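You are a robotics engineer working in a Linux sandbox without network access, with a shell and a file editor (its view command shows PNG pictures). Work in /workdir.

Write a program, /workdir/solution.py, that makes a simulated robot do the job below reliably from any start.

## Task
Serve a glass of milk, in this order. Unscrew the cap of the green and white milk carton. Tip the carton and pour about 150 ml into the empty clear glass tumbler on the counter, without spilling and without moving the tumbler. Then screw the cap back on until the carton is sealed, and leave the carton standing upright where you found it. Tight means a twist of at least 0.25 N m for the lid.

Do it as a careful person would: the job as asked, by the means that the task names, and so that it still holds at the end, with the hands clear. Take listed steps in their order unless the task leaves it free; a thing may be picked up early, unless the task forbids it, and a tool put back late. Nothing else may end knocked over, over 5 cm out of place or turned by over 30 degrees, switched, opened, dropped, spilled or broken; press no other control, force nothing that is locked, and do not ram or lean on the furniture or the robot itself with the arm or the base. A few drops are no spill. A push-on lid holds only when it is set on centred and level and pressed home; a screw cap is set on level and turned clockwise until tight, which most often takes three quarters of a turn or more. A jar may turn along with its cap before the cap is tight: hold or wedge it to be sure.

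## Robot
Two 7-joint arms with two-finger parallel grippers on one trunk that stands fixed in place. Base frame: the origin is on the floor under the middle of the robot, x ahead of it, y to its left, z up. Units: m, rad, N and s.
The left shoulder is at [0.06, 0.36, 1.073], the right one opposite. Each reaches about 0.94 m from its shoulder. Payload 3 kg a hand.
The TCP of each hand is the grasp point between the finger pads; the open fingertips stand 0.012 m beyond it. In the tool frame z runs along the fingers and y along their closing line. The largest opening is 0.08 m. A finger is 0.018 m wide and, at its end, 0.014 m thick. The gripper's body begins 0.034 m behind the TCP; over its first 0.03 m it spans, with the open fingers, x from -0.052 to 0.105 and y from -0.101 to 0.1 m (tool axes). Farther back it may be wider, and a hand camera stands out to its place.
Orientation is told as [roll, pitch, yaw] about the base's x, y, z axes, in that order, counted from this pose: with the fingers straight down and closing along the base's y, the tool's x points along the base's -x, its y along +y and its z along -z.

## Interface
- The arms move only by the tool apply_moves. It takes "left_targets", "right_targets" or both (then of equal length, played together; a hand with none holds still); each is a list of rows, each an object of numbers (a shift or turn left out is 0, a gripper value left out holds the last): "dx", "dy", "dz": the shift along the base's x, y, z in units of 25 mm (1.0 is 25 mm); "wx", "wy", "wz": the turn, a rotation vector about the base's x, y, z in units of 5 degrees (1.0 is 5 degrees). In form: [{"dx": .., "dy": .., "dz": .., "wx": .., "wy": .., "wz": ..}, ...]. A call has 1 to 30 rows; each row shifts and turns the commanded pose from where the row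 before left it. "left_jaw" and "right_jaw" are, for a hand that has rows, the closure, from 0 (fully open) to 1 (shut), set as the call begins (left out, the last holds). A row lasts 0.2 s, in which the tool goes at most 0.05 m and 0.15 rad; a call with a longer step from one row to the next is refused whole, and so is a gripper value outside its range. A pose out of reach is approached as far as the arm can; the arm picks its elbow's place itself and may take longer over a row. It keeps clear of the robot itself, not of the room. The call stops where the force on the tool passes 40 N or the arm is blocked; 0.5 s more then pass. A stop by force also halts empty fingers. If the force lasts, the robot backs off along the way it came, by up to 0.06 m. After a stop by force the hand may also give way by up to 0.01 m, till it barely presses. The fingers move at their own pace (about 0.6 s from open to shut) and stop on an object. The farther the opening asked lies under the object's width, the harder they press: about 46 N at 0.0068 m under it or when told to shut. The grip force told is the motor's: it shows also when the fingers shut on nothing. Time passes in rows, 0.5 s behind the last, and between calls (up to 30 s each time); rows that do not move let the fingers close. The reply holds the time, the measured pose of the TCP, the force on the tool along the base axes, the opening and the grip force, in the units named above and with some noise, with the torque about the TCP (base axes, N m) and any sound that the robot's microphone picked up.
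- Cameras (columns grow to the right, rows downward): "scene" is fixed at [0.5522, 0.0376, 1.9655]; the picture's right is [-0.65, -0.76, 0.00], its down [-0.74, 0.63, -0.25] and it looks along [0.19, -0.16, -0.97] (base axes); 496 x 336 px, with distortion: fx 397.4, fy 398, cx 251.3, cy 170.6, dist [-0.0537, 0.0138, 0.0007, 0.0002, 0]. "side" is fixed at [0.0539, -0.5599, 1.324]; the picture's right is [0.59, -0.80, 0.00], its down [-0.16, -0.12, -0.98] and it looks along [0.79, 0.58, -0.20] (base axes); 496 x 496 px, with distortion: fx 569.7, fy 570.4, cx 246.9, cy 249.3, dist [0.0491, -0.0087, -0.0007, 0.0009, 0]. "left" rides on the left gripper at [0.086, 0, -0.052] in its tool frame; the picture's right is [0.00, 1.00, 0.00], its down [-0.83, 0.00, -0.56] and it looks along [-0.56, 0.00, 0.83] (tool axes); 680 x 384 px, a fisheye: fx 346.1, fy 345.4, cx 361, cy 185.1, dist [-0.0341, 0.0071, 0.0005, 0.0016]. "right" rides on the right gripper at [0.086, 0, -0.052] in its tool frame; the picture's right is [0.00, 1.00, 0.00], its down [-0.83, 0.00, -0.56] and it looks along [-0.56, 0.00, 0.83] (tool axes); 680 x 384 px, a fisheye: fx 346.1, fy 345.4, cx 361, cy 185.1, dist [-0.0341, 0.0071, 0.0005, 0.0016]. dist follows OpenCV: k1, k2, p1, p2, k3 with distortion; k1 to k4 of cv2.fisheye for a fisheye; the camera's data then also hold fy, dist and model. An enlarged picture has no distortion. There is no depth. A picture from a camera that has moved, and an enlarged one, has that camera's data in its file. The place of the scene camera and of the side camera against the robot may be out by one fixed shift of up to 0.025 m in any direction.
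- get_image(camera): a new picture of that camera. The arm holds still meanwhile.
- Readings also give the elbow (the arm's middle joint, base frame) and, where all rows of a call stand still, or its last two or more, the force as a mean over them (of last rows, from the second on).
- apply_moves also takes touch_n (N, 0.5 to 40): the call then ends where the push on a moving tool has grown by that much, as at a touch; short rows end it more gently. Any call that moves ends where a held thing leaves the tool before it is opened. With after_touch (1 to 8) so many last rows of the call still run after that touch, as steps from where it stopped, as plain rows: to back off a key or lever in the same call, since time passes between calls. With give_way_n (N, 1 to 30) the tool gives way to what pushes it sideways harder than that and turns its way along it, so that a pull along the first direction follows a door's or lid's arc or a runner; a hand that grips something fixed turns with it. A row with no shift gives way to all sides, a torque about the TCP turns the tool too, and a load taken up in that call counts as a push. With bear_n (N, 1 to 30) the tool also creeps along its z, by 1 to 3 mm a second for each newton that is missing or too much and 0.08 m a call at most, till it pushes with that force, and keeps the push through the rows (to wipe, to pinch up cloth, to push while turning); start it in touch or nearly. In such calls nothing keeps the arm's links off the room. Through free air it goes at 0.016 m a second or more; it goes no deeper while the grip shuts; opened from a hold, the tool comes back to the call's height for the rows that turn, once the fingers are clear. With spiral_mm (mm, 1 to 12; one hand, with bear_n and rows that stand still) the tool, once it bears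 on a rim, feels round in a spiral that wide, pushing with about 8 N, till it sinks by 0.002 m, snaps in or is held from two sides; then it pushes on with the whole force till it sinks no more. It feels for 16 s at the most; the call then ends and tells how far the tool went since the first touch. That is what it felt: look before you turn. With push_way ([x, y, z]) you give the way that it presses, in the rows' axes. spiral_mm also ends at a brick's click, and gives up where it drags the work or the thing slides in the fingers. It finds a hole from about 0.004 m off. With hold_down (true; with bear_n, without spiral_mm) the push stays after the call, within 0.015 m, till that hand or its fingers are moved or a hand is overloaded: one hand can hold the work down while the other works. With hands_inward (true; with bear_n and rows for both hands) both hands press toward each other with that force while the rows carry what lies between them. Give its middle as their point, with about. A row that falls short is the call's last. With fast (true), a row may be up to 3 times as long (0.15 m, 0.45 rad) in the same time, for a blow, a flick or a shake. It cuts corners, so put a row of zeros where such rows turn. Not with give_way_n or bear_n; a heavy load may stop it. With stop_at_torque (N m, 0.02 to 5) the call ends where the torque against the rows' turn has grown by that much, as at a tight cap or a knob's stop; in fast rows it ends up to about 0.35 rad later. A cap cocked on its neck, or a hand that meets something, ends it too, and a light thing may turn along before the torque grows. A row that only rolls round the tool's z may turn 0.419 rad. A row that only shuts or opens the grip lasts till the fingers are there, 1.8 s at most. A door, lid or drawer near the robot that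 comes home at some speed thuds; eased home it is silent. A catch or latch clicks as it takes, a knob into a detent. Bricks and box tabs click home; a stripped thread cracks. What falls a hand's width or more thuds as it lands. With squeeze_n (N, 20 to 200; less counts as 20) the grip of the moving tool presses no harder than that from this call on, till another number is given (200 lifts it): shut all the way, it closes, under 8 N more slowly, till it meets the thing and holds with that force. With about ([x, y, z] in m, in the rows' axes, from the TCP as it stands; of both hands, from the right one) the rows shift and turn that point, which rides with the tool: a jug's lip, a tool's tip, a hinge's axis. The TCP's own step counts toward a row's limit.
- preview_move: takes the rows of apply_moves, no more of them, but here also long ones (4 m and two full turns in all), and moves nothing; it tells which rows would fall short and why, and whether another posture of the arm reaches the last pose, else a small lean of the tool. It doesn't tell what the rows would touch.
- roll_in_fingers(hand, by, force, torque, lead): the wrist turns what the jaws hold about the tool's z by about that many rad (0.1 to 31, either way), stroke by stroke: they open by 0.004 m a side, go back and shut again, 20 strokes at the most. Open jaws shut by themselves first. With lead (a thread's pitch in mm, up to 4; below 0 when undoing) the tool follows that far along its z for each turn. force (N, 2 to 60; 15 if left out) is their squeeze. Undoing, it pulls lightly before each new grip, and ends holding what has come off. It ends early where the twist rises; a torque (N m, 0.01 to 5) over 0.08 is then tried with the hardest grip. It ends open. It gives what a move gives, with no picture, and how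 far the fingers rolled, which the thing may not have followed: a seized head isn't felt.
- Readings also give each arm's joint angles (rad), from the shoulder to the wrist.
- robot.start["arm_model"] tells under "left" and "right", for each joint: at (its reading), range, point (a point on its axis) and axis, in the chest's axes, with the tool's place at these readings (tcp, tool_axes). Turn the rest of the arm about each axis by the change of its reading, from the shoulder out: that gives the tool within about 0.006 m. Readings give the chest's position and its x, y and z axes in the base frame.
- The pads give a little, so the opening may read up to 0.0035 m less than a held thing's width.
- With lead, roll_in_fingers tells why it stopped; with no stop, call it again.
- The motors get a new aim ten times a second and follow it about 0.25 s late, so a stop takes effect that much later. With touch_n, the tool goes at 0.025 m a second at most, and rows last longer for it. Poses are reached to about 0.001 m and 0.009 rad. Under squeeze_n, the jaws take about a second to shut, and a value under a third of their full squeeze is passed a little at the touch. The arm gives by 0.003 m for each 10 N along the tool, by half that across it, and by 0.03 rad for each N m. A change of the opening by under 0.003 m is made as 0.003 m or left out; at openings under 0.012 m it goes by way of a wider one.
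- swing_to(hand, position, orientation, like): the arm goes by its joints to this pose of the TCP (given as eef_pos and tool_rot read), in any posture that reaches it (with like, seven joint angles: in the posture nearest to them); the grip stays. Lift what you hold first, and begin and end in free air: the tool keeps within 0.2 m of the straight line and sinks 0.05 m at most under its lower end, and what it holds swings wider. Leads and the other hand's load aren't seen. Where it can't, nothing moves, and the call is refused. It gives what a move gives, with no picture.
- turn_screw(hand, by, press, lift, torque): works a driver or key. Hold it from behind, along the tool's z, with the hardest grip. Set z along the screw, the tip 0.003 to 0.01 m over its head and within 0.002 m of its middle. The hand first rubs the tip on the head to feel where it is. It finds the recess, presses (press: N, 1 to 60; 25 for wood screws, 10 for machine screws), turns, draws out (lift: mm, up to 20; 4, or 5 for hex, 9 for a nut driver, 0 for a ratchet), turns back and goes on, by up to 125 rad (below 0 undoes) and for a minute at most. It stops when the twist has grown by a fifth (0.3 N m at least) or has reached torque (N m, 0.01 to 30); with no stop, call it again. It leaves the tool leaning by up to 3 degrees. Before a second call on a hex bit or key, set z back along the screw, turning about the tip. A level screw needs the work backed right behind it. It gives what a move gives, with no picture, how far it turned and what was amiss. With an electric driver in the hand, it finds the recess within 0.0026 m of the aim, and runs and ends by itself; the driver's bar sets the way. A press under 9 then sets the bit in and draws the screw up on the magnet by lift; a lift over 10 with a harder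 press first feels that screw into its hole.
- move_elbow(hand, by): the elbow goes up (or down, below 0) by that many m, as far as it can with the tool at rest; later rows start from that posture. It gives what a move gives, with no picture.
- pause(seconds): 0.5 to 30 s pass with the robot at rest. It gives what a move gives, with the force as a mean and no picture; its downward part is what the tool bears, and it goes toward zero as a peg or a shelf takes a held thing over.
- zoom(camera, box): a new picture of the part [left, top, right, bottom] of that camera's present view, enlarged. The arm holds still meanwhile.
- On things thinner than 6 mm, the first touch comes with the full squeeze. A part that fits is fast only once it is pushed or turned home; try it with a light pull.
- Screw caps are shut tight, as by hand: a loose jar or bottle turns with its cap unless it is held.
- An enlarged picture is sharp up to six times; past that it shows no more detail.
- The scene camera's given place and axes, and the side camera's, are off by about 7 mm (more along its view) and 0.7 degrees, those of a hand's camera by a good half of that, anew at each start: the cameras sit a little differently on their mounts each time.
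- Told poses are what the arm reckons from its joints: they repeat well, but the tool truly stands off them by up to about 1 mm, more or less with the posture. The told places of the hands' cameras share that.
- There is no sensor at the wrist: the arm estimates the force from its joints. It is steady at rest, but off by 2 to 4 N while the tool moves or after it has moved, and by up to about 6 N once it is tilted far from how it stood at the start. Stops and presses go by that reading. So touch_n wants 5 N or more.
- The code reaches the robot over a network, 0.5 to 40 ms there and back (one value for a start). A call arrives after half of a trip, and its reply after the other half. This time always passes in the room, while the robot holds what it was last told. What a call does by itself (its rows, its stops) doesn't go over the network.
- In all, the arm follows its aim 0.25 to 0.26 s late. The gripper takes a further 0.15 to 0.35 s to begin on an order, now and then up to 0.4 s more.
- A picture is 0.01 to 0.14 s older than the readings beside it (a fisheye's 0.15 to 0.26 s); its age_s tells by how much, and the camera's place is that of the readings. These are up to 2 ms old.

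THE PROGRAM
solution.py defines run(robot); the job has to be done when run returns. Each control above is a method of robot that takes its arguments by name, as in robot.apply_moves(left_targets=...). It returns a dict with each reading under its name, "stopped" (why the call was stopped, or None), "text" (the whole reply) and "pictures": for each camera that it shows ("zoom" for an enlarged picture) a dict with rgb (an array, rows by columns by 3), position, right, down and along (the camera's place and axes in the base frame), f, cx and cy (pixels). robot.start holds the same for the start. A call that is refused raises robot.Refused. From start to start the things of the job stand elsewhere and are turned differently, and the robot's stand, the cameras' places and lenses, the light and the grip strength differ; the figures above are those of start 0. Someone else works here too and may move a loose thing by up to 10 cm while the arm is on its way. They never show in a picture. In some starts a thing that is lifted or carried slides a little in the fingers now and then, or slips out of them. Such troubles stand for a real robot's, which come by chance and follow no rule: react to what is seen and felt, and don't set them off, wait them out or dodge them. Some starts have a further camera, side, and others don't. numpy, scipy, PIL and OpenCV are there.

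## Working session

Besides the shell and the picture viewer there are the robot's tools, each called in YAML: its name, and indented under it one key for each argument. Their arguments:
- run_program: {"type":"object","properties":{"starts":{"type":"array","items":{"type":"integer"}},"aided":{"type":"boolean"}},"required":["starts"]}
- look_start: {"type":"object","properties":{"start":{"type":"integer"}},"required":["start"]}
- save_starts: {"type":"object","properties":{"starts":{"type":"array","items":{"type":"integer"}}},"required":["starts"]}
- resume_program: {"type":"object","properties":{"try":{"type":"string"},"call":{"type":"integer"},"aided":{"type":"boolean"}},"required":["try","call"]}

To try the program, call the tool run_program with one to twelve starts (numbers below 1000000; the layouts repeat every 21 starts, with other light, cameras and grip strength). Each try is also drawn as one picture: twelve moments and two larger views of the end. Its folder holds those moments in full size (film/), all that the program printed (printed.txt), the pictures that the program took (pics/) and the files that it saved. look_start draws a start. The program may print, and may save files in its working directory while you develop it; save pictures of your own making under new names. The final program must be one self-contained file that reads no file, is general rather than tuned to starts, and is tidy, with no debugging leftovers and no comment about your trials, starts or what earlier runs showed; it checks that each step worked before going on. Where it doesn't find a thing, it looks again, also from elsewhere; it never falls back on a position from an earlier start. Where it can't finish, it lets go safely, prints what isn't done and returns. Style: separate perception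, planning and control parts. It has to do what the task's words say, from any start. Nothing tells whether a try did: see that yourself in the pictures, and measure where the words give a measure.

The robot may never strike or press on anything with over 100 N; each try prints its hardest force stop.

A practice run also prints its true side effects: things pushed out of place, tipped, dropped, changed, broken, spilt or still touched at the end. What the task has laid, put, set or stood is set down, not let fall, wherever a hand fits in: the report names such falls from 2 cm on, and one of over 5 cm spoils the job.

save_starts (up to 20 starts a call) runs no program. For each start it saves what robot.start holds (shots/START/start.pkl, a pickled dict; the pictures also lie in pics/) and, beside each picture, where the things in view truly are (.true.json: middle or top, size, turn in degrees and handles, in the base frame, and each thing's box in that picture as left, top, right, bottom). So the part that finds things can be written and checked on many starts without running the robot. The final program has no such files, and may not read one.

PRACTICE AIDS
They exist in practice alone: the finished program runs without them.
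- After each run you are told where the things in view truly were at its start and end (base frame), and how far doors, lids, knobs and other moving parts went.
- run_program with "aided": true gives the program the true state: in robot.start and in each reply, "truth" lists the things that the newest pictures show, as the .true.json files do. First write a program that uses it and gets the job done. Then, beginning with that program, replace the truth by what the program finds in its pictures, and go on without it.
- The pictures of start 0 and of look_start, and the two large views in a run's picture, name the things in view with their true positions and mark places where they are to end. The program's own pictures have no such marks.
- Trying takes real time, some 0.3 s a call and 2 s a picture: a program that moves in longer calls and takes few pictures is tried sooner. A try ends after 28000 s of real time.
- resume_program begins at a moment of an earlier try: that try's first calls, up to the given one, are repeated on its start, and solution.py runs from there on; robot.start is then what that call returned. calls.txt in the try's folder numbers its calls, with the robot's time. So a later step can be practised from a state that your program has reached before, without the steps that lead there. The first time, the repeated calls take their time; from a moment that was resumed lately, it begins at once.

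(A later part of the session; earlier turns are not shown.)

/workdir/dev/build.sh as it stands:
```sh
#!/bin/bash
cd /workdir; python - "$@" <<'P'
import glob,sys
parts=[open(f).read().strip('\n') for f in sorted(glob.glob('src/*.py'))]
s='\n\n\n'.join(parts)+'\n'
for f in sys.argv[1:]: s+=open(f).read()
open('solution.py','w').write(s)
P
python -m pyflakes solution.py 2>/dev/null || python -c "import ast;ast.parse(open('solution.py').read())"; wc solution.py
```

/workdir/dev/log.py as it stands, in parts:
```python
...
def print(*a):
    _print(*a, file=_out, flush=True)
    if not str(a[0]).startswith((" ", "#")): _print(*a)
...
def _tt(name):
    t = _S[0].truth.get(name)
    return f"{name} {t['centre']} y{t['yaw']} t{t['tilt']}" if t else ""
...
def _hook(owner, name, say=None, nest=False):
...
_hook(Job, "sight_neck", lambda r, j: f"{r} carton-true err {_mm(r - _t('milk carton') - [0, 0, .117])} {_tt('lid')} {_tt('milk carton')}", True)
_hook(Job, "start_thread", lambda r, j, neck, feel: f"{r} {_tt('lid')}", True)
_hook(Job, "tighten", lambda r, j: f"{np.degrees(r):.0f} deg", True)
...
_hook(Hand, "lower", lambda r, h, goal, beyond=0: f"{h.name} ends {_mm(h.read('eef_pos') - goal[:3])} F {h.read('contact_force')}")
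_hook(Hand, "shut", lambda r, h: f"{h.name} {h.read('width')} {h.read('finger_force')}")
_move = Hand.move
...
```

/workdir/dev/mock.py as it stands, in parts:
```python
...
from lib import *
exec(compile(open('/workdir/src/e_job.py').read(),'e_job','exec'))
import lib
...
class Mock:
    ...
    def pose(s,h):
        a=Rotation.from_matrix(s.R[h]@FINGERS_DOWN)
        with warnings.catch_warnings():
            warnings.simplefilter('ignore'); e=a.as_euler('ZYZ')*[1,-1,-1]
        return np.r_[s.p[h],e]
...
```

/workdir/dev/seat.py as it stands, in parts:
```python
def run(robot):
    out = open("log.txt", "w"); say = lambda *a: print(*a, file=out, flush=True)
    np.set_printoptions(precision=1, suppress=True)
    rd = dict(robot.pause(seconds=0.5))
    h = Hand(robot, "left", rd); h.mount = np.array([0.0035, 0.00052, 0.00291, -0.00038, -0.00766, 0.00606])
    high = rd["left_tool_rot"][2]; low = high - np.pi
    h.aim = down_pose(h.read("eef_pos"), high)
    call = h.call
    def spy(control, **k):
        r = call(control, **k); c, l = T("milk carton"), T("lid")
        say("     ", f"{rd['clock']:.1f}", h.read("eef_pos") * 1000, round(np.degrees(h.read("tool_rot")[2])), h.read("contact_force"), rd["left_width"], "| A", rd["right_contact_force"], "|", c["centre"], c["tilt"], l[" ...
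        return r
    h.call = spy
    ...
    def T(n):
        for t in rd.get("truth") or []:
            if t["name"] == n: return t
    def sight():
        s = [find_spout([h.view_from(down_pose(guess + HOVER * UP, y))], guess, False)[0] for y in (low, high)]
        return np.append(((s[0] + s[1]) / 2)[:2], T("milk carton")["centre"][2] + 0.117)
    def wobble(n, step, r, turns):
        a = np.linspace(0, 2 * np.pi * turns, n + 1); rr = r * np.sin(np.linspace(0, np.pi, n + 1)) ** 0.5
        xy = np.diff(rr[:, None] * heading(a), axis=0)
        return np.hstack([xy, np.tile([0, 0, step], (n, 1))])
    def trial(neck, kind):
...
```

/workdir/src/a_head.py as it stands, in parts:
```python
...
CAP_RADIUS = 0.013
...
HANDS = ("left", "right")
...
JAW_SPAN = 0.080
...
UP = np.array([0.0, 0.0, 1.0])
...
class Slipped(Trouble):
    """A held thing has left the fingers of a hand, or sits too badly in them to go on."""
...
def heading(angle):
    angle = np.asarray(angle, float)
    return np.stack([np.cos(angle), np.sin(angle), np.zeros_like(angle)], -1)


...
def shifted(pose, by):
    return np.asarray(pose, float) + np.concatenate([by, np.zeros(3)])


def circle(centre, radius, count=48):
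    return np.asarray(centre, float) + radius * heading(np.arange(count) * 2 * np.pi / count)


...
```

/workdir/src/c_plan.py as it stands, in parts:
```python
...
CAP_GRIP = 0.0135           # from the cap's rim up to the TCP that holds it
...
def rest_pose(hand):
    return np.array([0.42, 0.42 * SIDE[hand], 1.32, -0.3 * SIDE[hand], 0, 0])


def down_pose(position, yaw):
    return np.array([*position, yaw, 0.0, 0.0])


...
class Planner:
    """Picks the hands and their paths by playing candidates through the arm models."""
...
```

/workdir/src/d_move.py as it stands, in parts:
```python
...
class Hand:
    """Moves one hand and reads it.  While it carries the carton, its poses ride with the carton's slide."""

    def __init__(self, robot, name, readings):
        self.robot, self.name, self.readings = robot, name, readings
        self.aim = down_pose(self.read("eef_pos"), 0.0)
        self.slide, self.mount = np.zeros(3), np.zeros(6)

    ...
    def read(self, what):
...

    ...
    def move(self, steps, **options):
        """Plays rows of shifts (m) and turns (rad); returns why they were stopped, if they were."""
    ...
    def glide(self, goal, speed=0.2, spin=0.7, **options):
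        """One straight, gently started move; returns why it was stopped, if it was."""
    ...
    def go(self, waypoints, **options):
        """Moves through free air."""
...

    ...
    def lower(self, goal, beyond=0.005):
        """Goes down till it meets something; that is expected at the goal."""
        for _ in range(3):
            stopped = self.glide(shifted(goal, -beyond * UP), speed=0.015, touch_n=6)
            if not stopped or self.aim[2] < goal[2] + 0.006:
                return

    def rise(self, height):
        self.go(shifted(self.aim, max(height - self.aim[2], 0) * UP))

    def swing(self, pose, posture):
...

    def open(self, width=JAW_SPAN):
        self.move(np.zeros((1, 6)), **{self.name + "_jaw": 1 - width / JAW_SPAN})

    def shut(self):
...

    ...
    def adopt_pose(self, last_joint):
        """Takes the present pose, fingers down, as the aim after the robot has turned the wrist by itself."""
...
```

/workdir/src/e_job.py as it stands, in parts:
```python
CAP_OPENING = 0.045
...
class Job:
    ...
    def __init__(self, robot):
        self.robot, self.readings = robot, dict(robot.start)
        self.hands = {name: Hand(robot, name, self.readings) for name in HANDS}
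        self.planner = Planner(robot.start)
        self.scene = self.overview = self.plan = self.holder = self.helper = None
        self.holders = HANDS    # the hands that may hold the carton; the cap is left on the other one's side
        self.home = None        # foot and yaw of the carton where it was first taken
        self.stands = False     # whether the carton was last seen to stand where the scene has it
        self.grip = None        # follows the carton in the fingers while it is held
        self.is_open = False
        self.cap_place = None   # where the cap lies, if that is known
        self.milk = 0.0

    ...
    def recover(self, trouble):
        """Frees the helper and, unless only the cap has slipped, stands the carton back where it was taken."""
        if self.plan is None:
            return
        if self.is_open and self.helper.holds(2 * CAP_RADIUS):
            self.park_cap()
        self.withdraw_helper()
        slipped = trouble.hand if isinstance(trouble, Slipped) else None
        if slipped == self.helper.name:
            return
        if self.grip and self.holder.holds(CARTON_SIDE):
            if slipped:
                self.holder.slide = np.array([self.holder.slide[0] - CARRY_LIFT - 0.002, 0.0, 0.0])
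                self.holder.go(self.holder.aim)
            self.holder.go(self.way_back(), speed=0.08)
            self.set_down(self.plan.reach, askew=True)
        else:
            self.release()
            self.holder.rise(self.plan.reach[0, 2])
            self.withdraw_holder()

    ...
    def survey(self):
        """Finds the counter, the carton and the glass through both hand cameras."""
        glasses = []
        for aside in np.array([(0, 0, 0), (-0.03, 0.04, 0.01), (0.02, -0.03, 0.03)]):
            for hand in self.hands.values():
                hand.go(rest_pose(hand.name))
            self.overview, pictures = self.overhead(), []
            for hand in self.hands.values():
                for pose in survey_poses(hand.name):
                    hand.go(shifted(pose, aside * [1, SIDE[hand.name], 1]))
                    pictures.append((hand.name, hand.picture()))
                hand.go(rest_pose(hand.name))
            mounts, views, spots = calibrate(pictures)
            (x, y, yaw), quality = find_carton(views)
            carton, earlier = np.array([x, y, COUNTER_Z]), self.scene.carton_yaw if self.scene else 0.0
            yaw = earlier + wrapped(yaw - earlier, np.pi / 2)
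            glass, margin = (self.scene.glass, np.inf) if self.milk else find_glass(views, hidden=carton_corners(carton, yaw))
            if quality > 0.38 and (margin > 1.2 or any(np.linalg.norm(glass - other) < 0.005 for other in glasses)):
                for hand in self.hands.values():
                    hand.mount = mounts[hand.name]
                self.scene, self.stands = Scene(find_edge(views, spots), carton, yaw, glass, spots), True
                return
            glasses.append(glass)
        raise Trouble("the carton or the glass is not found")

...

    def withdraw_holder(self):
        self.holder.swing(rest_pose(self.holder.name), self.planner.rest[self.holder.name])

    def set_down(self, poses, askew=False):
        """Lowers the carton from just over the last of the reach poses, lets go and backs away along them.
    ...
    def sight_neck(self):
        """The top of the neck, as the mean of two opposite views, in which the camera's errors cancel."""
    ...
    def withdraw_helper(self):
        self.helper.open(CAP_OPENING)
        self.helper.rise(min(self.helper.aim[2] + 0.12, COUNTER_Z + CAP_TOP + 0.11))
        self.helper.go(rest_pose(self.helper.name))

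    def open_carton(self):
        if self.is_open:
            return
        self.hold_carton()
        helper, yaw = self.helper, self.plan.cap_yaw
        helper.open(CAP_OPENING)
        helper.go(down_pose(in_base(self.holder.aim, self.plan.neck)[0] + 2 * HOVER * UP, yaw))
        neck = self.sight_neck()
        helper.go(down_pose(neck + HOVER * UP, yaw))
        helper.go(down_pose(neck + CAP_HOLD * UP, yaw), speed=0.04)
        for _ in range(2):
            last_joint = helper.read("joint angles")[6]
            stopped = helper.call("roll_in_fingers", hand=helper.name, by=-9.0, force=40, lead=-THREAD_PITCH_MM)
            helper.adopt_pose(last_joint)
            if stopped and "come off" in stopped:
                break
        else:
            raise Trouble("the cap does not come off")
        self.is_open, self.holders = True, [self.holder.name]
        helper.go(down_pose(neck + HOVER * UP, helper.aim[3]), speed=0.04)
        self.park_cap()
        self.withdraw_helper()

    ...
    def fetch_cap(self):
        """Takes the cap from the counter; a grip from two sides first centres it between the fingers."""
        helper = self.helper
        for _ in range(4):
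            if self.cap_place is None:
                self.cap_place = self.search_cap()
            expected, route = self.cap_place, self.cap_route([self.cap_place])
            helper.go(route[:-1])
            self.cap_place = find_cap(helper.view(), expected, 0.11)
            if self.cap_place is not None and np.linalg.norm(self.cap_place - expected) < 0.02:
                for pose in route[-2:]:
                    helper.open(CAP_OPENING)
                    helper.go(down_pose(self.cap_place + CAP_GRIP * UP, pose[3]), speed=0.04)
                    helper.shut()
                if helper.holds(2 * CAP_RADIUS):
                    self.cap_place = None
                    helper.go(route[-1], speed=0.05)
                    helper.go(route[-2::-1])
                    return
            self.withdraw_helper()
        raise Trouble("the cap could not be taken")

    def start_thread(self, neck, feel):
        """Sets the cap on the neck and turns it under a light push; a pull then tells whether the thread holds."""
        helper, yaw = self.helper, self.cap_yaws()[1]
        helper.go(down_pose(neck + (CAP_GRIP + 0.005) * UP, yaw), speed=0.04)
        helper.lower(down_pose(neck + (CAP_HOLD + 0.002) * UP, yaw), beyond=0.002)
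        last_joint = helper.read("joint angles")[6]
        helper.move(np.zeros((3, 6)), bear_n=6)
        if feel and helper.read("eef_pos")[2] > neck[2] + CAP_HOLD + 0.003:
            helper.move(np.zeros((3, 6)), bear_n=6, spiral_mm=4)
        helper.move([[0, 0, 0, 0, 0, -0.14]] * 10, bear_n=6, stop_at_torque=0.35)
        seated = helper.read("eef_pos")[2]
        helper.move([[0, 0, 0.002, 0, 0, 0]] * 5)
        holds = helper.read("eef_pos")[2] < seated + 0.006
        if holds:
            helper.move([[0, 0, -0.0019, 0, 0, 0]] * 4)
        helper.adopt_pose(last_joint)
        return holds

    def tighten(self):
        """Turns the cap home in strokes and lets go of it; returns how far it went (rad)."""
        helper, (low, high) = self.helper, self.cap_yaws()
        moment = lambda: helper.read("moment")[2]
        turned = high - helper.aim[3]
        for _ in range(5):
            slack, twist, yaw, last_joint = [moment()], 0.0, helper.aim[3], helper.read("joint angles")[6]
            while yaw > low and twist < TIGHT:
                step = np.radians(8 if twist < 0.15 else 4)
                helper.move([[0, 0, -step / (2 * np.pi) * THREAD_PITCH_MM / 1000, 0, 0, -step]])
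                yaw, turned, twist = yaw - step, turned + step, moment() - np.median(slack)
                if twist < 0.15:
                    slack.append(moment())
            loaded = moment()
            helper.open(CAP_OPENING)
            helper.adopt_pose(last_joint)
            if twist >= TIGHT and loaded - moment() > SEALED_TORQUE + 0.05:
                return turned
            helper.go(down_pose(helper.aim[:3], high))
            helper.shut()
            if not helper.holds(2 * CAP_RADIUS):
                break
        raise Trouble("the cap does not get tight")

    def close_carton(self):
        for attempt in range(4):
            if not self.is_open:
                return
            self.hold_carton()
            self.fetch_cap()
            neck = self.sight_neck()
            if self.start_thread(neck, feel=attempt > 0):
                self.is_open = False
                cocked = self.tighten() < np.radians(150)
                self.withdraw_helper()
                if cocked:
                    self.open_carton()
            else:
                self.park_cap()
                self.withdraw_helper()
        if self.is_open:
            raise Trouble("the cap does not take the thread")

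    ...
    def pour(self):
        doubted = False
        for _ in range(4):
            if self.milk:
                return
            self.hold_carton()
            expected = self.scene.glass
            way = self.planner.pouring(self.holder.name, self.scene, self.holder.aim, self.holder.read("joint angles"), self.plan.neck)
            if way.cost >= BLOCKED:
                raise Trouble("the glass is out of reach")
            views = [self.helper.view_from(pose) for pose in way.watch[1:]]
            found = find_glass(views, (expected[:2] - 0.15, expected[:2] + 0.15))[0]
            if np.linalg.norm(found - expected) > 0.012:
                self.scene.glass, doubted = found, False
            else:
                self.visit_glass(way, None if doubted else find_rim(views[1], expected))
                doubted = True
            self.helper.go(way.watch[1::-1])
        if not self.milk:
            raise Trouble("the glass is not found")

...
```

```bash
cd /workdir; cut -c5-190 runs/016_start26/log.txt
```

```text
  247.8 [ 583.7  -63.9 1203.4] -159 [-0.7 -0.1 -0.9] 0.0257 | A [-0.6, 1.7, -6.4] | [0.585, -0.061, 1.036] 0 [0.583, -0.064, 1.195] -133.0 0 None
  253.3 [ 583.7  -63.9 1202.8] 21 [0.7 0.7 0. ] 0.0257 | A [-0.3, 1.6, -6.4] | [0.585, -0.061, 1.036] 0 [0.584, -0.064, 1.194] 47.0 0 None
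 [ 583.8  -62.6 1153. ] offset 0 0
  257.7 [ 583.2  -62.  1172.6] -107 [ 0.9  0.9 -0.9] 0.0257 | A [-0.7, 0.4, -6.6] | [0.585, -0.061, 1.036] 0 [0.583, -0.062, 1.164] -81.0 0 None
  259.6 [ 583.9  -62.2 1165.3] -107 [ 1.  -0.3  1.6] 0.0257 | A [-0.9, 1.3, -9.3] | [0.585, -0.061, 1.035] 0 [0.584, -0.063, 1.157] -81.0 0 stopped in row 7 (left hand): the force on the
  260.7 [ 584.3  -62.9 1163.7] -107 [1.  1.4 4.6] 0.0257 | A [-0.7, 0.4, -12.1] | [0.585, -0.061, 1.033] 1 [0.584, -0.063, 1.155] -81.0 0 None
  261.7 [ 583.8  -62.1 1161.5] -93 [1.4 3.4 0.9] 0.0257 | A [-1.6, -1.2, -7.1] | [0.584, -0.061, 1.035] 1 [0.584, -0.062, 1.153] -69.0 1 None
  262.6 [ 584.2  -62.9 1159.8] -77 [0.3 1.4 4. ] 0.026 | A [-2.4, 1.3, -11.6] | [0.584, -0.061, 1.034] 0 [0.584, -0.062, 1.151] -69.0 0 None
  263.5 [ 584.4  -63.3 1159.7] -61 [ 3.5 -0.5  5.5] 0.026 | A [-4.6, 3.5, -11.7] | [0.584, -0.06, 1.033] 0 [0.583, -0.06, 1.151] -69.0 0 None
  264.4 [ 584.6  -62.2 1159.3] -45 [1.  0.8 5.2] 0.026 | A [-4.7, 1.2, -11.6] | [0.584, -0.061, 1.033] 0 [0.584, -0.062, 1.151] -70.0 0 None
  265.3 [ 584.4  -62.1 1159.6] -28 [1.5 2.9 5.6] 0.026 | A [-3.3, 0.0, -11.9] | [0.584, -0.061, 1.033] 0 [0.584, -0.062, 1.151] -70.0 0 None
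  266.2 [ 584.7  -62.1 1159.7] -13 [2.4 2.7 4.8] 0.026 | A [-4.2, -1.2, -13.1] | [0.584, -0.061, 1.034] 1 [0.583, -0.062, 1.151] -69.0 0 None
  267.1 [ 584.3  -61.8 1159.6] 4 [1.8 1.9 5.1] 0.026 | A [-2.5, -1.4, -13.1] | [0.584, -0.061, 1.033] 1 [0.583, -0.062, 1.151] -70.0 1 None
  268.0 [ 584.5  -61.7 1159.7] 19 [2.5 2.7 7.2] 0.026 | A [-3.6, -1.9, -13.1] | [0.585, -0.061, 1.034] 1 [0.583, -0.062, 1.151] -69.0 1 None
  270.9 [ 584.4  -62.8 1159.3] -59 [3.7 0.4 5.9] 0.026 | A [-2.7, 1.9, -13.0] | [0.585, -0.061, 1.034] 1 [0.584, -0.062, 1.151] -148.0 1 None
  272.4 [ 584.1  -62.7 1162.7] -59 [ 3.1  0.3 -9.4] 0.026 | A [-3.3, 1.0, 2.2] | [0.585, -0.061, 1.037] 1 [0.583, -0.062, 1.154] -148.0 1 None
  273.7 [ 583.8  -62.3 1159.2] -59 [2.  0.4 0.4] 0.026 | A [-3.7, 1.9, -6.5] | [0.584, -0.061, 1.034] 1 [0.583, -0.061, 1.15] -148.0 1 None
  276.8 [ 584.   -62.5 1160.5] 45 [3.  2.6 1.3] 0.026 | A [-3.9, -2.2, -10.2] | [0.585, -0.062, 1.034] 1 [0.583, -0.063, 1.152] -44.0 1 None
  278.9 [ 583.5  -62.5 1179.7] 45 [ 0.  -0.3  0. ] 0.026 | A [-1.6, -0.8, -8.4] | [0.585, -0.061, 1.034] 1 [0.582, -0.064, 1.171] -44.0 0 None
 True [10.7  6.7  6.3  9.7] None None [0.585, -0.061, 1.034] 1 0.026
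  280.6 [ 584.   -62.8 1172.2] 21 [0.5 0.3 0.7] 0.026 | A [-1.4, -0.7, -8.4] | [0.585, -0.061, 1.035] 1 [0.583, -0.063, 1.163] -68.0 0 None
  282.7 [ 584.7  -62.7 1163.5] 21 [ 0.4 -0.5  0.7] 0.026 | A [-1.7, -0.4, -9.2] | [0.585, -0.061, 1.033] 0 [0.583, -0.063, 1.155] -68.0 0 stopped in row 7 (left hand): the force on the t
  283.8 [ 584.2  -62.4 1161.8] 21 [ 1.1 -0.1  6. ] 0.026 | A [-1.7, -0.3, -12.2] | [0.584, -0.061, 1.031] 0 [0.583, -0.063, 1.153] -68.0 0 None
  286.3 [ 584.4  -62.2 1161.9] -59 [0.7 1.9 6.8] 0.026 | A [-2.2, -1.2, -13.2] | [0.584, -0.061, 1.032] 0 [0.584, -0.061, 1.153] -148.0 1 None
  287.8 [ 583.7  -62.3 1168.6] -59 [ 0.4 -0.4 -0.5] 0.026 | A [-1.4, 0.9, -5.8] | [0.585, -0.062, 1.032] 0 [0.583, -0.061, 1.16] -148.0 0 None
  289.9 [ 583.3  -62.2 1188.2] -59 [ 1.1  0.3 -0.7] 0.026 | A [-1.5, 0.9, -5.8] | [0.585, -0.061, 1.033] 0 [0.583, -0.061, 1.18] -148.0 0 None
 False [ 8.8  8.9 15.6] None None [0.585, -0.061, 1.033] 0 0.026
  292.2 [ 584.6  -63.3 1171.5] -107 [ 1.2  0.  -0.7] 0.026 | A [-0.8, 0.6, -6.1] | [0.585, -0.061, 1.033] 0 [0.585, -0.062, 1.163] 164.0 0 None
  294.1 [ 583.6  -62.8 1158.9] -107 [ 0.8 -0.1 -1.9] 0.026 | A [-2.6, 0.4, -5.6] | [0.585, -0.061, 1.033] 0 [0.584, -0.062, 1.15] 163.0 0 None
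  295.2 [ 583.3  -62.9 1156.9] -107 [1.6 1.2 7.4] 0.026 | A [-2.3, 0.7, -13.9] | [0.584, -0.061, 1.031] 0 [0.584, -0.062, 1.148] 163.0 0 None
  296.1 [ 583.8  -63.3 1157.4] -93 [ 2.4 -0.5  6.2] 0.026 | A [-1.4, 1.1, -13.4] | [0.584, -0.061, 1.031] 0 [0.584, -0.062, 1.149] 168.0 0 None
  297.1 [ 584.4  -63.3 1157.4] -77 [ 1.  -2.2  7.5] 0.026 | A [-2.3, 3.1, -13.2] | [0.584, -0.061, 1.031] 0 [0.584, -0.061, 1.149] 168.0 0 None
  298.0 [ 583.7  -62.5 1157.7] -61 [4.1 0.2 4.6] 0.026 | A [-3.2, 1.1, -12.5] | [0.584, -0.062, 1.032] 0 [0.583, -0.062, 1.149] 168.0 0 None
  298.9 [ 584.6  -63.  1157.7] -45 [2.8 0.5 7. ] 0.026 | A [-3.7, 0.9, -13.1] | [0.584, -0.062, 1.031] 1 [0.583, -0.061, 1.149] 168.0 1 None
  300.0 [ 583.7  -62.4 1157.9] -29 [2.8 1.3 4.4] 0.026 | A [-3.5, -0.2, -12.2] | [0.584, -0.062, 1.032] 1 [0.583, -0.062, 1.149] 168.0 1 None
  301.0 [ 584.4  -61.9 1157.6] -13 [3.7 1.9 6.7] 0.0257 | A [-3.7, 0.3, -14.4] | [0.584, -0.061, 1.031] 1 [0.583, -0.062, 1.149] 168.0 1 None
  301.9 [ 584.4  -61.8 1157.7] 3 [4.5 3.1 5.7] 0.026 | A [-4.6, -1.0, -13.3] | [0.584, -0.061, 1.031] 1 [0.582, -0.062, 1.149] 168.0 1 None
  302.8 [ 585.5  -61.3 1157.4] 19 [6.  4.1 7.1] 0.026 | A [-4.9, -1.5, -14.2] | [0.584, -0.062, 1.031] 2 [0.581, -0.063, 1.149] 169.0 2 None
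  306.5 [ 584.   -63.4 1156.9] -59 [ 2.8 -1.2  5. ] 0.026 | A [-2.7, 3.6, -12.6] | [0.584, -0.061, 1.032] 2 [0.581, -0.059, 1.148] 90.0 2 None
  308.0 [ 583.9  -63.  1161.2] -59 [ 3.9 -1.5 -4.3] 0.026 | A [-3.7, 4.2, -4.6] | [0.585, -0.061, 1.036] 2 [0.582, -0.059, 1.153] 90.0 2 None
  309.3 [ 583.9  -63.3 1157.7] -59 [ 3.6 -1.2  3.8] 0.026 | A [-3.0, 4.7, -10.6] | [0.584, -0.061, 1.032] 2 [0.581, -0.059, 1.149] 90.0 2 None
  312.6 [ 585.   -60.6 1158.9] 45 [2.9 3.6 2.6] 0.026 | A [-2.3, -0.6, -10.5] | [0.585, -0.063, 1.033] 2 [0.581, -0.064, 1.15] -166.0 2 None
  314.7 [ 583.3  -62.6 1176.7] 45 [ 1.3  0.4 -0.6] 0.026 | A [-0.5, 1.9, -6.0] | [0.585, -0.062, 1.033] 1 [0.58, -0.066, 1.168] -166.0 1 None
 True [3.9 4.4 3.9 8.2] None None [0.585, -0.062, 1.033] 1 0.026
```

```bash
cd /workdir/dev; python - <<'E'
s=open('seat.py').read()
a=s.index('    def wobble'); 
s=s[:a]+'''    def trial(neck, R):
        h.go(down_pose(neck + (CAP_GRIP + 0.005) * UP, high), speed=0.04)
        h.go(down_pose(neck + (CAP_GRIP + 0.001) * UP, high), speed=0.02)
        j = h.read("joint angles")[6]; z = []
        note = lambda: z.append((T("lid")["centre"][2] - T("milk carton")["centre"][2]) * 1000)
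        h.move(np.zeros((4, 6)), bear_n=6); note()
        radii = R * np.array([0, .5, .6, .7, .8, .9, 1, 1, 1, 1, 1, 1, 1, 1, 1, 1, 1, .5, 0, 0, 0, 0, 0, 0, 0])
        xy = np.diff(radii[:, None] * heading(np.arange(len(radii)) * 0.8), axis=0)
        st = h.move(np.hstack([xy, np.tile([0, 0, -0.11], (len(xy), 1))]), bear_n=6, stop_at_torque=0.35); note()
        seated = h.read("eef_pos")[2]
        h.move([[0, 0, 0.002, 0, 0, 0]] * 5); note()
        rise = h.read("eef_pos")[2] - seated; holds = rise < 0.006
        if holds:
            h.move([[0, 0, -0.001, 0, 0, 0]] * 2)
            h.move([[0, 0, 0.0001, 0, 0, 0.14]] * 20, stop_at_torque=0.25)
        h.adopt_pose(j)
        st2 = h.glide(shifted(h.aim, 0.02 * UP), speed=0.02, touch_n=12)
        c = T("milk carton")
        return holds, round(rise * 1000, 1), np.array(z), st, st2, c["centre"], c["tilt"], h.read("width")
    for r, a in OFFS:
        neck = sight(); say("neck", neck * 1000, "offset", r, a)
        res = trial(neck + r * heading(a), RAD); say("RES", r, a, *res); print(r, a, *res)
        if res[4] or res[-1] < 0.02: return
'''
open('seat0.py','w').write(s)
open('seat.py','w').write(s.replace('OFFS','((0, 0), (0.0015, 4.7), (0.0015, 0.0), (0.0015, 3.1), (0.0025, 1.6), (0.0025, 4.7), (0.003, 0.0), (0.003, 3.1))').replace('RAD)','0.0025)'))
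E
./build.sh dev/seat.py
```

```text
 1614  9662 81218 solution.py
```

resume_program:
  try: "013_start26"
  call: 173
  aided: true

```text
start 26: the program ran to its end; ended at 470 s after 93 calls; force stops 0; side effects: milk carton is still touched; milk carton/cap is still touched; picture: runs/017_start26/film.png
truly, at the start (base frame, m): milk carton middle [0.809, 0.068, 1.016], turned -107.0 degrees; tumbler middle [0.779, -0.157, 0.946], turned 60.0 degrees; lid middle [0.809, 0.068, 1.131], turned -107.0 degrees
truly, at the end (base frame, m): milk carton middle [0.585, -0.061, 1.036], turned -107.0 degrees; tumbler middle [0.779, -0.157, 0.946], turned 60.0 degrees; lid middle [0.582, -0.063, 1.182], turned 57.0 degrees; microwave door middle [0.928, -0.174, 1.041], turned to 0.0 degrees (shut 0.0, open 100.0)
truly, parts that move: microwave door turns from 0 (shut) to 100 (open) degrees: 0 at the start, 0 to 0 on the way, 0 at the end
0 0 True 2.7 [118. 115. 116.] None None [0.585, -0.061, 1.036] 0 0.0257
0.0015 4.7 True 5.8 [122. 122. 127.] None None [0.585, -0.061, 1.036] 0 0.0257
0.0015 0.0 True 4.2 [122. 116. 116.] None None [0.585, -0.061, 1.036] 0 0.0257
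0.0015 3.1 True 4.0 [122. 116. 116.] None None [0.585, -0.061, 1.036] 0 0.0257
0.0025 1.6 True 3.4 [121. 116. 116.] None None [0.585, -0.061, 1.036] 0 0.0257
0.0025 4.7 False 6.8 [122. 122. 128.] None None [0.585, -0.061, 1.036] 0 0.0257
0.003 0.0 False 6.3 [122. 122. 127.] None None [0.585, -0.061, 1.036] 0 0.0257
0.003 3.1 True 5.4 [122. 122. 126.] None None [0.585, -0.061, 1.036] 0 0.0257
```

```bash
cd /workdir; cut -c1-190 runs/017_start26/log.txt | head -48
```

```text
      247.8 [ 583.7  -63.9 1203.4] -159 [-0.7 -0.1 -0.9] 0.0257 | A [-0.6, 1.7, -6.4] | [0.585, -0.061, 1.036] 0 [0.583, -0.064, 1.195] -133.0 0 None
      253.3 [ 583.3  -63.7 1203.2] 21 [ 0.6  1.  -0.2] 0.0257 | A [-0.8, 1.8, -6.5] | [0.585, -0.061, 1.036] 0 [0.583, -0.064, 1.194] 47.0 0 None
neck [ 584.   -62.5 1153. ] offset 0 0
      255.1 [ 584.1  -63.  1172. ] 21 [ 0.3  0.2 -0.2] 0.0257 | A [-0.9, 1.8, -6.6] | [0.585, -0.061, 1.036] 0 [0.584, -0.063, 1.163] 47.0 0 None
      256.4 [ 584.4  -62.6 1167.1] 21 [-0.1  0.   0.3] 0.0257 | A [-0.8, 1.8, -6.6] | [0.585, -0.061, 1.036] 0 [0.585, -0.062, 1.158] 47.0 0 None
      257.7 [ 584.4  -61.9 1161.4] 21 [0.2 0.5 4.7] 0.0257 | A [-0.8, 0.2, -10.9] | [0.585, -0.061, 1.035] 0 [0.585, -0.062, 1.153] 47.0 0 None
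      263.0 [ 584.3  -61.9 1160.2] -130 [0.7 1.  5.2] 0.0257 | A [-1.0, -0.6, -11.1] | [0.585, -0.061, 1.036] 1 [0.584, -0.062, 1.151] -104.0 1 None
      264.5 [ 584.2  -61.4 1162.9] -130 [ 1.1  1.1 -7.6] 0.0257 | A [-3.2, 0.2, 1.6] | [0.585, -0.061, 1.038] 1 [0.584, -0.062, 1.154] -104.0 1 None
      265.4 [ 584.5  -61.8 1162.1] -130 [ 0.9  0.9 -6.3] 0.0257 | A [-2.6, 0.3, 0.9] | [0.585, -0.061, 1.038] 1 [0.584, -0.062, 1.153] -104.0 1 None
      270.7 [ 584.   -61.8 1166.5] 30 [1.3 0.6 0.2] 0.0257 | A [-0.6, 2.1, -6.5] | [0.585, -0.061, 1.036] 0 [0.584, -0.062, 1.158] 56.0 0 None
      272.8 [ 584.3  -62.1 1185.7] 30 [ 0.8 -0.8 -1.9] 0.0257 | A [-0.6, 2.1, -6.8] | [0.585, -0.061, 1.036] 0 [0.585, -0.062, 1.177] 56.0 0 None
RES 0 0 True 2.7 [118. 115. 116.] None None [0.585, -0.061, 1.036] 0 0.0257
      278.6 [ 583.7  -63.  1202.9] -159 [0.5 0.1 0.6] 0.0257 | A [-1.0, 2.4, -6.3] | [0.585, -0.061, 1.036] 0 [0.583, -0.063, 1.194] -132.0 0 None
      284.1 [ 583.9  -63.  1202.9] 21 [-0.2  0.3  1.4] 0.0257 | A [-0.9, 2.3, -5.9] | [0.585, -0.061, 1.036] 0 [0.584, -0.063, 1.194] 47.0 0 None
neck [ 583.8  -62.6 1153. ] offset 0.0015 4.7
      285.9 [ 584.4  -64.1 1172.1] 21 [ 1.5 -0.3  0.3] 0.0257 | A [-1.0, 2.3, -5.9] | [0.585, -0.061, 1.036] 0 [0.585, -0.064, 1.163] 47.0 0 None
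      287.2 [ 583.6  -64.3 1166.8] 21 [ 1.  -0.8  0.5] 0.0257 | A [-1.1, 2.4, -6.2] | [0.585, -0.061, 1.036] 0 [0.584, -0.064, 1.158] 47.0 0 None
      288.5 [ 583.9  -64.3 1165.8] 21 [ 0.7 -0.5  5.8] 0.0257 | A [-1.4, 2.1, -11.8] | [0.585, -0.061, 1.035] 0 [0.584, -0.064, 1.157] 47.0 0 None
      293.8 [ 582.5  -64.3 1165.7] -130 [-0.6  1.   6.1] 0.0257 | A [0.0, 1.6, -12.9] | [0.585, -0.061, 1.035] 0 [0.582, -0.065, 1.157] -104.0 0 None
      295.3 [ 583.6  -64.3 1171.5] -130 [ 0.3  1.4 -0.2] 0.0257 | A [-1.5, 1.9, -6.7] | [0.585, -0.061, 1.036] 0 [0.583, -0.065, 1.163] -104.0 0 None
      296.2 [ 584.3  -64.4 1169.8] -130 [-0.3  0.6  0. ] 0.0257 | A [-1.5, 1.9, -6.7] | [0.585, -0.061, 1.036] 0 [0.584, -0.065, 1.161] -104.0 0 None
      301.1 [ 583.4  -64.2 1171.8] 30 [0.1 0.3 0.3] 0.0257 | A [-1.5, 1.7, -6.7] | [0.585, -0.061, 1.036] 0 [0.584, -0.064, 1.163] 56.0 0 None
      303.2 [ 583.6  -64.6 1191.5] 30 [ 1.1  0.8 -0.6] 0.0257 | A [-1.3, 1.9, -6.7] | [0.585, -0.061, 1.036] 0 [0.584, -0.064, 1.183] 56.0 0 None
RES 0.0015 4.7 True 5.8 [122. 122. 127.] None None [0.585, -0.061, 1.036] 0 0.0257
      308.9 [ 583.8  -61.8 1203.9] -159 [ 0.4 -0.1 -0.1] 0.0257 | A [-1.4, 1.5, -6.7] | [0.585, -0.061, 1.036] 0 [0.583, -0.062, 1.195] -133.0 0 None
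      314.5 [ 583.7  -64.4 1203.6] 21 [1.6 0.1 0. ] 0.0257 | A [-0.9, 1.4, -7.2] | [0.585, -0.061, 1.036] 0 [0.584, -0.064, 1.195] 47.0 0 None
neck [ 584.1  -63.  1153. ] offset 0.0015 0.0
      316.5 [ 585.6  -62.6 1171.5] 21 [ 0.7 -0.2  1.4] 0.0257 | A [-1.0, 1.5, -7.2] | [0.585, -0.061, 1.036] 0 [0.586, -0.063, 1.163] 47.0 0 None
      317.8 [ 585.7  -63.  1168.2] 21 [0.3 0.  0.4] 0.0257 | A [-1.0, 1.5, -7.3] | [0.585, -0.061, 1.036] 0 [0.586, -0.063, 1.159] 47.0 0 None
      319.1 [ 585.4  -63.  1165.7] 21 [0.6 0.8 5.5] 0.0257 | A [-1.0, 0.5, -13.1] | [0.585, -0.061, 1.035] 0 [0.586, -0.063, 1.157] 47.0 0 None
      324.4 [ 585.1  -62.1 1159.7] -130 [0.2 2.7 6.2] 0.0257 | A [-1.0, -0.4, -12.2] | [0.585, -0.061, 1.035] 1 [0.585, -0.062, 1.151] -104.0 0 None
      325.9 [ 585.9  -62.6 1163.9] -130 [ 0.2  2.4 -5.9] 0.0257 | A [-1.9, -0.7, -1.4] | [0.586, -0.061, 1.039] 1 [0.585, -0.063, 1.155] -104.0 1 None
      326.8 [ 585.7  -62.6 1163.1] -130 [ 0.1  2.5 -4. ] 0.0257 | A [-1.9, -1.2, -2.5] | [0.586, -0.061, 1.038] 1 [0.585, -0.063, 1.154] -104.0 1 None
      331.3 [ 585.5  -63.6 1167.1] 30 [ 0.9 -1.1  0.6] 0.0257 | A [-1.3, 1.7, -6.9] | [0.585, -0.061, 1.036] 0 [0.586, -0.063, 1.158] 56.0 0 None
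      333.4 [ 585.7  -62.9 1187.4] 30 [ 0.8  0.6 -0.2] 0.0257 | A [-1.2, 1.7, -7.0] | [0.585, -0.061, 1.036] 0 [0.586, -0.063, 1.179] 56.0 0 None
RES 0.0015 0.0 True 4.2 [122. 116. 116.] None None [0.585, -0.061, 1.036] 0 0.0257
      339.1 [ 583.3  -62.9 1203.7] -159 [-0.4  0.5 -0.2] 0.0257 | A [-1.6, 1.5, -7.2] | [0.585, -0.061, 1.036] 0 [0.583, -0.063, 1.195] -133.0 0 None
      344.7 [ 582.7  -63.1 1203.6] 20 [ 0.2  0.8 -0.7] 0.0257 | A [-1.8, 1.3, -6.8] | [0.585, -0.061, 1.036] 0 [0.583, -0.063, 1.195] 47.0 0 None
neck [ 584.4  -62.7 1153. ] offset 0.0015 3.1
      346.6 [ 583.6  -62.5 1171.9] 21 [-1.2 -0.4 -1.4] 0.0257 | A [-1.8, 1.3, -6.9] | [0.585, -0.061, 1.036] 0 [0.584, -0.062, 1.163] 48.0 0 None
      348.0 [ 582.9  -62.4 1167.1] 21 [-1.2  0.1 -0.8] 0.0257 | A [-1.7, 1.2, -6.8] | [0.585, -0.061, 1.036] 0 [0.583, -0.062, 1.158] 48.0 0 None
      349.3 [ 582.8  -62.5 1165.5] 21 [ 0.4 -0.4  6.2] 0.0257 | A [-1.9, 0.5, -12.6] | [0.585, -0.061, 1.035] 0 [0.583, -0.062, 1.157] 48.0 0 None
      355.1 [ 583.4  -61.2 1159.8] -130 [3.1 2.5 6.2] 0.0257 | A [-3.6, -1.6, -12.4] | [0.584, -0.061, 1.035] 1 [0.583, -0.062, 1.151] -104.0 1 None
      356.6 [ 583.3  -61.5 1163.8] -130 [ 3.7  2.3 -2.6] 0.0257 | A [-4.6, 0.1, -4.8] | [0.585, -0.061, 1.039] 1 [0.583, -0.062, 1.155] -104.0 1 None
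      357.5 [ 583.7  -61.8 1163.3] -130 [ 3.3  2.8 -1.1] 0.0257 | A [-3.2, 0.0, -5.6] | [0.585, -0.061, 1.038] 1 [0.583, -0.062, 1.154] -104.0 1 None
      364.0 [ 583.2  -62.8 1166. ] 30 [ 1.1 -0.1 -0.3] 0.0257 | A [-3.1, 2.2, -5.7] | [0.585, -0.061, 1.036] 1 [0.583, -0.063, 1.157] 57.0 1 None
      366.1 [ 582.6  -62.4 1186.5] 30 [-0.4 -0.3 -0.7] 0.0257 | A [-2.3, 1.5, -5.4] | [0.585, -0.061, 1.036] 0 [0.583, -0.062, 1.178] 57.0 1 None
RES 0.0015 3.1 True 4.0 [122. 116. 116.] None None [0.585, -0.061, 1.036] 0 0.0257
```

```bash
cd /workdir; python - <<'E'
import re
def sub(f,a,b):
    s=open(f).read(); assert s.count(a)==1,(f,a,s.count(a)); open(f,'w').write(s.replace(a,b))
d='src/d_move.py'; e='src/e_job.py'
sub(d,'''    def __init__(self, robot, name, readings):
        self.robot, self.name, self.readings = robot, name, readings
''','''    def __init__(self, robot, name, readings, rest_posture):
        self.robot, self.name, self.readings, self.rest_posture = robot, name, readings, rest_posture
''')
sub(d,'''    def open(self, width=JAW_SPAN):''','''    def swing_to_rest(self):
        self.swing(rest_pose(self.name), self.rest_posture)

    def rest(self):
        """Goes straight to the rest pose, and there takes the posture from which its paths are planned."""
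        self.go(rest_pose(self.name))
        if np.abs(self.read("joint angles") - self.rest_posture).max() > 0.15:
            self.swing_to_rest()

    def open(self, width=JAW_SPAN):''')
sub(e,'''        self.hands = {name: Hand(robot, name, self.readings) for name in HANDS}
        self.planner = Planner(robot.start)
''','''        self.planner = Planner(robot.start)
        self.hands = {name: Hand(robot, name, self.readings, self.planner.rest[name]) for name in HANDS}
''')
sub(e,'''            for hand in self.hands.values():
                hand.go(rest_pose(hand.name))
''','''            for hand in self.hands.values():
                hand.rest()
''')
sub(e,'''                hand.go(rest_pose(hand.name))
            mounts''','''                hand.rest()
            mounts''')
sub(e,'''    def withdraw_holder(self):
        self.holder.swing(rest_pose(self.holder.name), self.planner.rest[self.holder.name])

''','')
s=open(e).read().replace('self.withdraw_holder()','self.holder.swing_to_rest()'); open(e,'w').write(s)
sub(e,'self.helper.go(rest_pose(self.helper.name))','self.helper.rest()')
sub(e,'self.helper.go(way.watch[1::-1])','self.helper.go(way.watch[1])\n            self.helper.rest()')
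sub(e,'''a grip from two sides first centres it between the fingers.''','''the fingers first close in from the side, to centre it.''')
sub(e,'''                for pose in route[-2:]:
                    helper.open(CAP_OPENING)
                    helper.go(down_pose(self.cap_place + CAP_GRIP * UP, pose[3]), speed=0.04)
                    helper.shut()
''','''                for pose, width in zip(route[-2:], (2 * CAP_RADIUS + 0.002, 0.0)):
                    helper.open(CAP_OPENING)
                    helper.go(down_pose(self.cap_place + CAP_GRIP * UP, pose[3]), speed=0.04)
                    helper.open(width)
''')
s=open(e).read(); a=s.index('    def start_thread'); b=s.index('    def tighten')
s=s[:a]+'''    def start_thread(self, neck):
        """Sets the cap on the neck and turns it under a light push; a pull then tells whether the thread holds.

        A cap that has stayed on the rim is set on again, a little to the side.
        """
        helper, yaw = self.helper, self.cap_yaws()[1]
        for place in np.vstack([neck, circle(neck, 0.0014, 6), circle(neck, 0.0025, 12)[1::2]]):
            helper.go(down_pose(place + (CAP_GRIP + 0.003) * UP, yaw), speed=0.04)
            last_joint = helper.read("joint angles")[6]
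            helper.move(np.zeros((5, 6)), bear_n=6)
            helper.move([[0, 0, 0, 0, 0, -0.14]] * 10, bear_n=6, stop_at_torque=0.35)
            helper.nudge(0.004)
            holds = helper.nudge(0.008) < 0.0058
            if holds:
                helper.nudge(-0.0095)
            helper.adopt_pose(last_joint)
            if not helper.holds(2 * CAP_RADIUS):
                raise Slipped(helper.name)
            if holds:
                return True
        return False

'''+s[b:]
s=s.replace('''        for attempt in range(4):
            if not self.is_open:''','''        for _ in range(3):
            if not self.is_open:''').replace('''            neck = self.sight_neck()
            if self.start_thread(neck, feel=attempt > 0):''','''            if self.start_thread(self.sight_neck()):''')
open(e,'w').write(s)
sub(d,'''    def rise(self, height):''','''    def nudge(self, up):
        """Asks the tool a little way up or down, and returns how far it rose."""
        before = self.read("eef_pos")[2]
        self.move([[0, 0, up / 4, 0, 0, 0]] * 4)
        return self.read("eef_pos")[2] - before

    def rise(self, height):''')
sub('dev/log.py','lambda r, j, neck, feel:','lambda r, j, neck:')
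sub('dev/log.py','_hook(Hand, "shut"','_hook(Hand, "nudge", lambda r, h, up: f"{up} -> {r * 1000:.1f} {_tt(\'lid\')} {_tt(\'milk carton\')}")\n_hook(Hand, "swing", lambda r, h, pose, q: f"{h.name} off {h.read(\'joint angles\') - q}")\n_hook(Hand, "shut"')
s=open('dev/seat0.py').read()
a=s.index('    def trial')
s=s[:a].replace('Hand(robot, "left", rd)','Hand(robot, "left", rd, None)')+'''    class J(Job):
        def __init__(s): s.helper = h
        def cap_yaws(s): return low, high
    nudge = h.nudge
    def nd(up):
        r = nudge(up)
        if up == 0.008: print(f"   rise {r*1000:.1f} rel {(T('lid')['centre'][2] - T('milk carton')['centre'][2]) * 1000:.0f} Fz {h.read('contact_force')[2]} carton {T('milk carton')['centre']}")
        return r
    h.nudge = nd
    for r, a in ((0.0015, 4.7), (0, 0), (0.0015, 0.0), (0.0015, 3.1), (0.002, 1.6), (0.002, 4.0)):
        neck = sight(); print(r, a)
        res = J().start_thread(neck + r * heading(a)); say("RES", r, a, res); print(res, T("milk carton")["tilt"])
        j = h.read("joint angles")[6]
        if res: h.nudge(0.007); h.move([[0, 0, 0.0001, 0, 0, 0.14]] * 11, stop_at_torque=0.25)
        h.adopt_pose(j)
        if h.glide(shifted(h.aim, 0.02 * UP), speed=0.02, touch_n=12) or h.read("width") < 0.02: return
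'''
open('dev/seat.py','w').write(s)
E
dev/build.sh dev/seat.py
```

```text
 1623  9628 81155 solution.py
```

resume_program:
  try: "013_start26"
  call: 173
  aided: true

```text
start 26: the program ran to its end; ended at 344 s after 50 calls; force stops 0; side effects: milk carton is still touched; milk carton/cap is still touched; picture: runs/018_start26/film.png
truly, at the start (base frame, m): milk carton middle [0.809, 0.068, 1.016], turned -107.0 degrees; tumbler middle [0.779, -0.157, 0.946], turned 60.0 degrees; lid middle [0.809, 0.068, 1.131], turned -107.0 degrees
truly, at the end (base frame, m): milk carton middle [0.587, -0.061, 1.044], turned -107.0 degrees; tumbler middle [0.779, -0.157, 0.946], turned 60.0 degrees; lid middle [0.586, -0.062, 1.16], turned -15.0 degrees; microwave door middle [0.928, -0.174, 1.041], turned to 0.0 degrees (shut 0.0, open 100.0)
truly, parts that move: microwave door turns from 0 (shut) to 100 (open) degrees: 0 at the start, 0 to 0 on the way, 0 at the end
0.0015 4.7
   rise 7.5 rel 130 Fz 0.1 carton [0.585, -0.061, 1.036]
   rise 7.3 rel 130 Fz -0.1 carton [0.585, -0.061, 1.036]
   rise 3.6 rel 117 Fz -5.8 carton [0.586, -0.061, 1.04]
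True 1
0 0
   rise 3.9 rel 117 Fz -6.9 carton [0.586, -0.061, 1.041]
True 1
0.0015 0.0
   rise 4.2 rel 117 Fz -10.7 carton [0.586, -0.061, 1.04]
True 1
```

```bash
cd /workdir/dev; export OMP_NUM_THREADS=1; (timeout 500 python mock.py 10 12 2>&1 | tail -12 | cut -c1-200) & (timeout 500 python mock.py ev 10 2>&1 | tail -30 | cut -c1-200); wait; ./build.sh dev/log.py
```

```text
10 () t=291 calls 141 milk 143 thread 288 held None off [-0. -0.] -0.00 left []
      {'free': (0.415, 'left', 'open_carton'), 'gap': (0.008, 'right', 'pour/visit_glass/fill_glass/tip'), 'apart': (0.028, 'left', 'open_carton')}
12 () t=436 calls 195 milk 143 thread 288 held None off [-0. -0.] -0.00 left []
      {'free': (0.415, 'left', 'pour/visit_glass/fill_glass/tip'), 'gap': (0.008, 'left', 'pour/visit_glass/fill_glass/tip'), 'apart': (0.028, 'right', 'open_carton')}
      {'free': (0.415, 'left', 'open_carton'), 'gap': (0.008, 'right', 'pour/visit_glass/fill_glass/tip'), 'apart': (0.028, 'left', 'open_carton')}
   event slip in close_carton/sight_neck/check_grip
10 [('slip', 'close_carton/sight', 0)] t=420 calls 197 milk 143 thread 288 held None off [-0. -0.] -0.00 left []
      {'free': (0.415, 'left', 'open_carton'), 'gap': (0.008, 'right', 'pour/visit_glass/fill_glass/tip'), 'apart': (0.028, 'left', 'open_carton')}
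   event slip in put_back/carry/check_grip
10 [('slip', 'put_back', 1)] t=298 calls 149 milk 143 thread 288 held None off [-0. -0.] -0.00 left []
      {'free': (0.415, 'left', 'open_carton'), 'gap': (0.008, 'right', 'pour/visit_glass/fill_glass/tip'), 'apart': (0.028, 'left', 'open_carton')}
   event slide in open_carton/sight_neck/check_grip
   event slide in pour/visit_glass/carry/check_grip
10 [('slide', 'sight', 1), ('slide', 'visit', 1)] t=303 calls 144 milk 144 thread 288 held None off [-0.014  0.003] -0.00 left []
      {'free': (0.415, 'left', 'open_carton'), 'gap': (0.005, 'right', 'pour/visit_glass/fill_glass/tip'), 'apart': (0.024, 'left', 'open_carton')}
   event drop in open_carton/park_cap
10 [('drop', 'park', 2)] t=290 calls 141 milk 143 thread 288 held None off [-0. -0.] -0.00 left []
      {'free': (0.415, 'left', 'open_carton'), 'gap': (0.008, 'right', 'pour/visit_glass/fill_glass/tip'), 'apart': (0.028, 'left', 'open_carton')}
   event drop in close_carton/fetch_cap
10 [('drop', 'fetch', 4)] t=323 calls 161 milk 143 thread 288 held None off [-0. -0.] -0.00 left []
      {'free': (0.415, 'left', 'open_carton'), 'gap': (0.008, 'right', 'pour/visit_glass/fill_glass/tip'), 'apart': (0.028, 'left', 'open_carton')}
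   event capmove in close_carton/fetch_cap
10 [('capmove', 'fetch', 0)] t=302 calls 147 milk 143 thread 288 held None off [-0. -0.] -0.00 left []
      {'free': (0.415, 'left', 'open_carton'), 'gap': (0.008, 'right', 'pour/visit_glass/fill_glass/tip'), 'apart': (0.028, 'left', 'open_carton')}
   event miss in close_carton/start_thread
   event miss in close_carton/start_thread
10 [('miss', 'start', 0), ('miss', 'start', 0)] t=300 calls 146 milk 143 thread 288 held None off [-0. -0.] -0.00 left []
      {'free': (0.415, 'left', 'open_carton'), 'gap': (0.008, 'right', 'pour/visit_glass/fill_glass/tip'), 'apart': (0.028, 'left', 'open_carton')}
   event glass in pour
10 [('glass', 'pour', 0)] t=303 calls 145 milk 143 thread 288 held None off [-0. -0.] 0.00 left []
      {'free': (0.415, 'left', 'open_carton'), 'gap': (0.008, 'right', 'pour/visit_glass/fill_glass/tip'), 'apart': (0.028, 'left', 'open_carton')}
   event rim in pour/visit_glass
10 [('rim', 'visit', 1)] t=315 calls 149 milk 143 thread 288 held None off [-0. -0.] -0.00 left []
      {'free': (0.415, 'left', 'open_carton'), 'gap': (0.008, 'right', 'pour/visit_glass/fill_glass/tip'), 'apart': (0.028, 'left', 'open_carton')}
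 1683 10075 85006 solution.py
```

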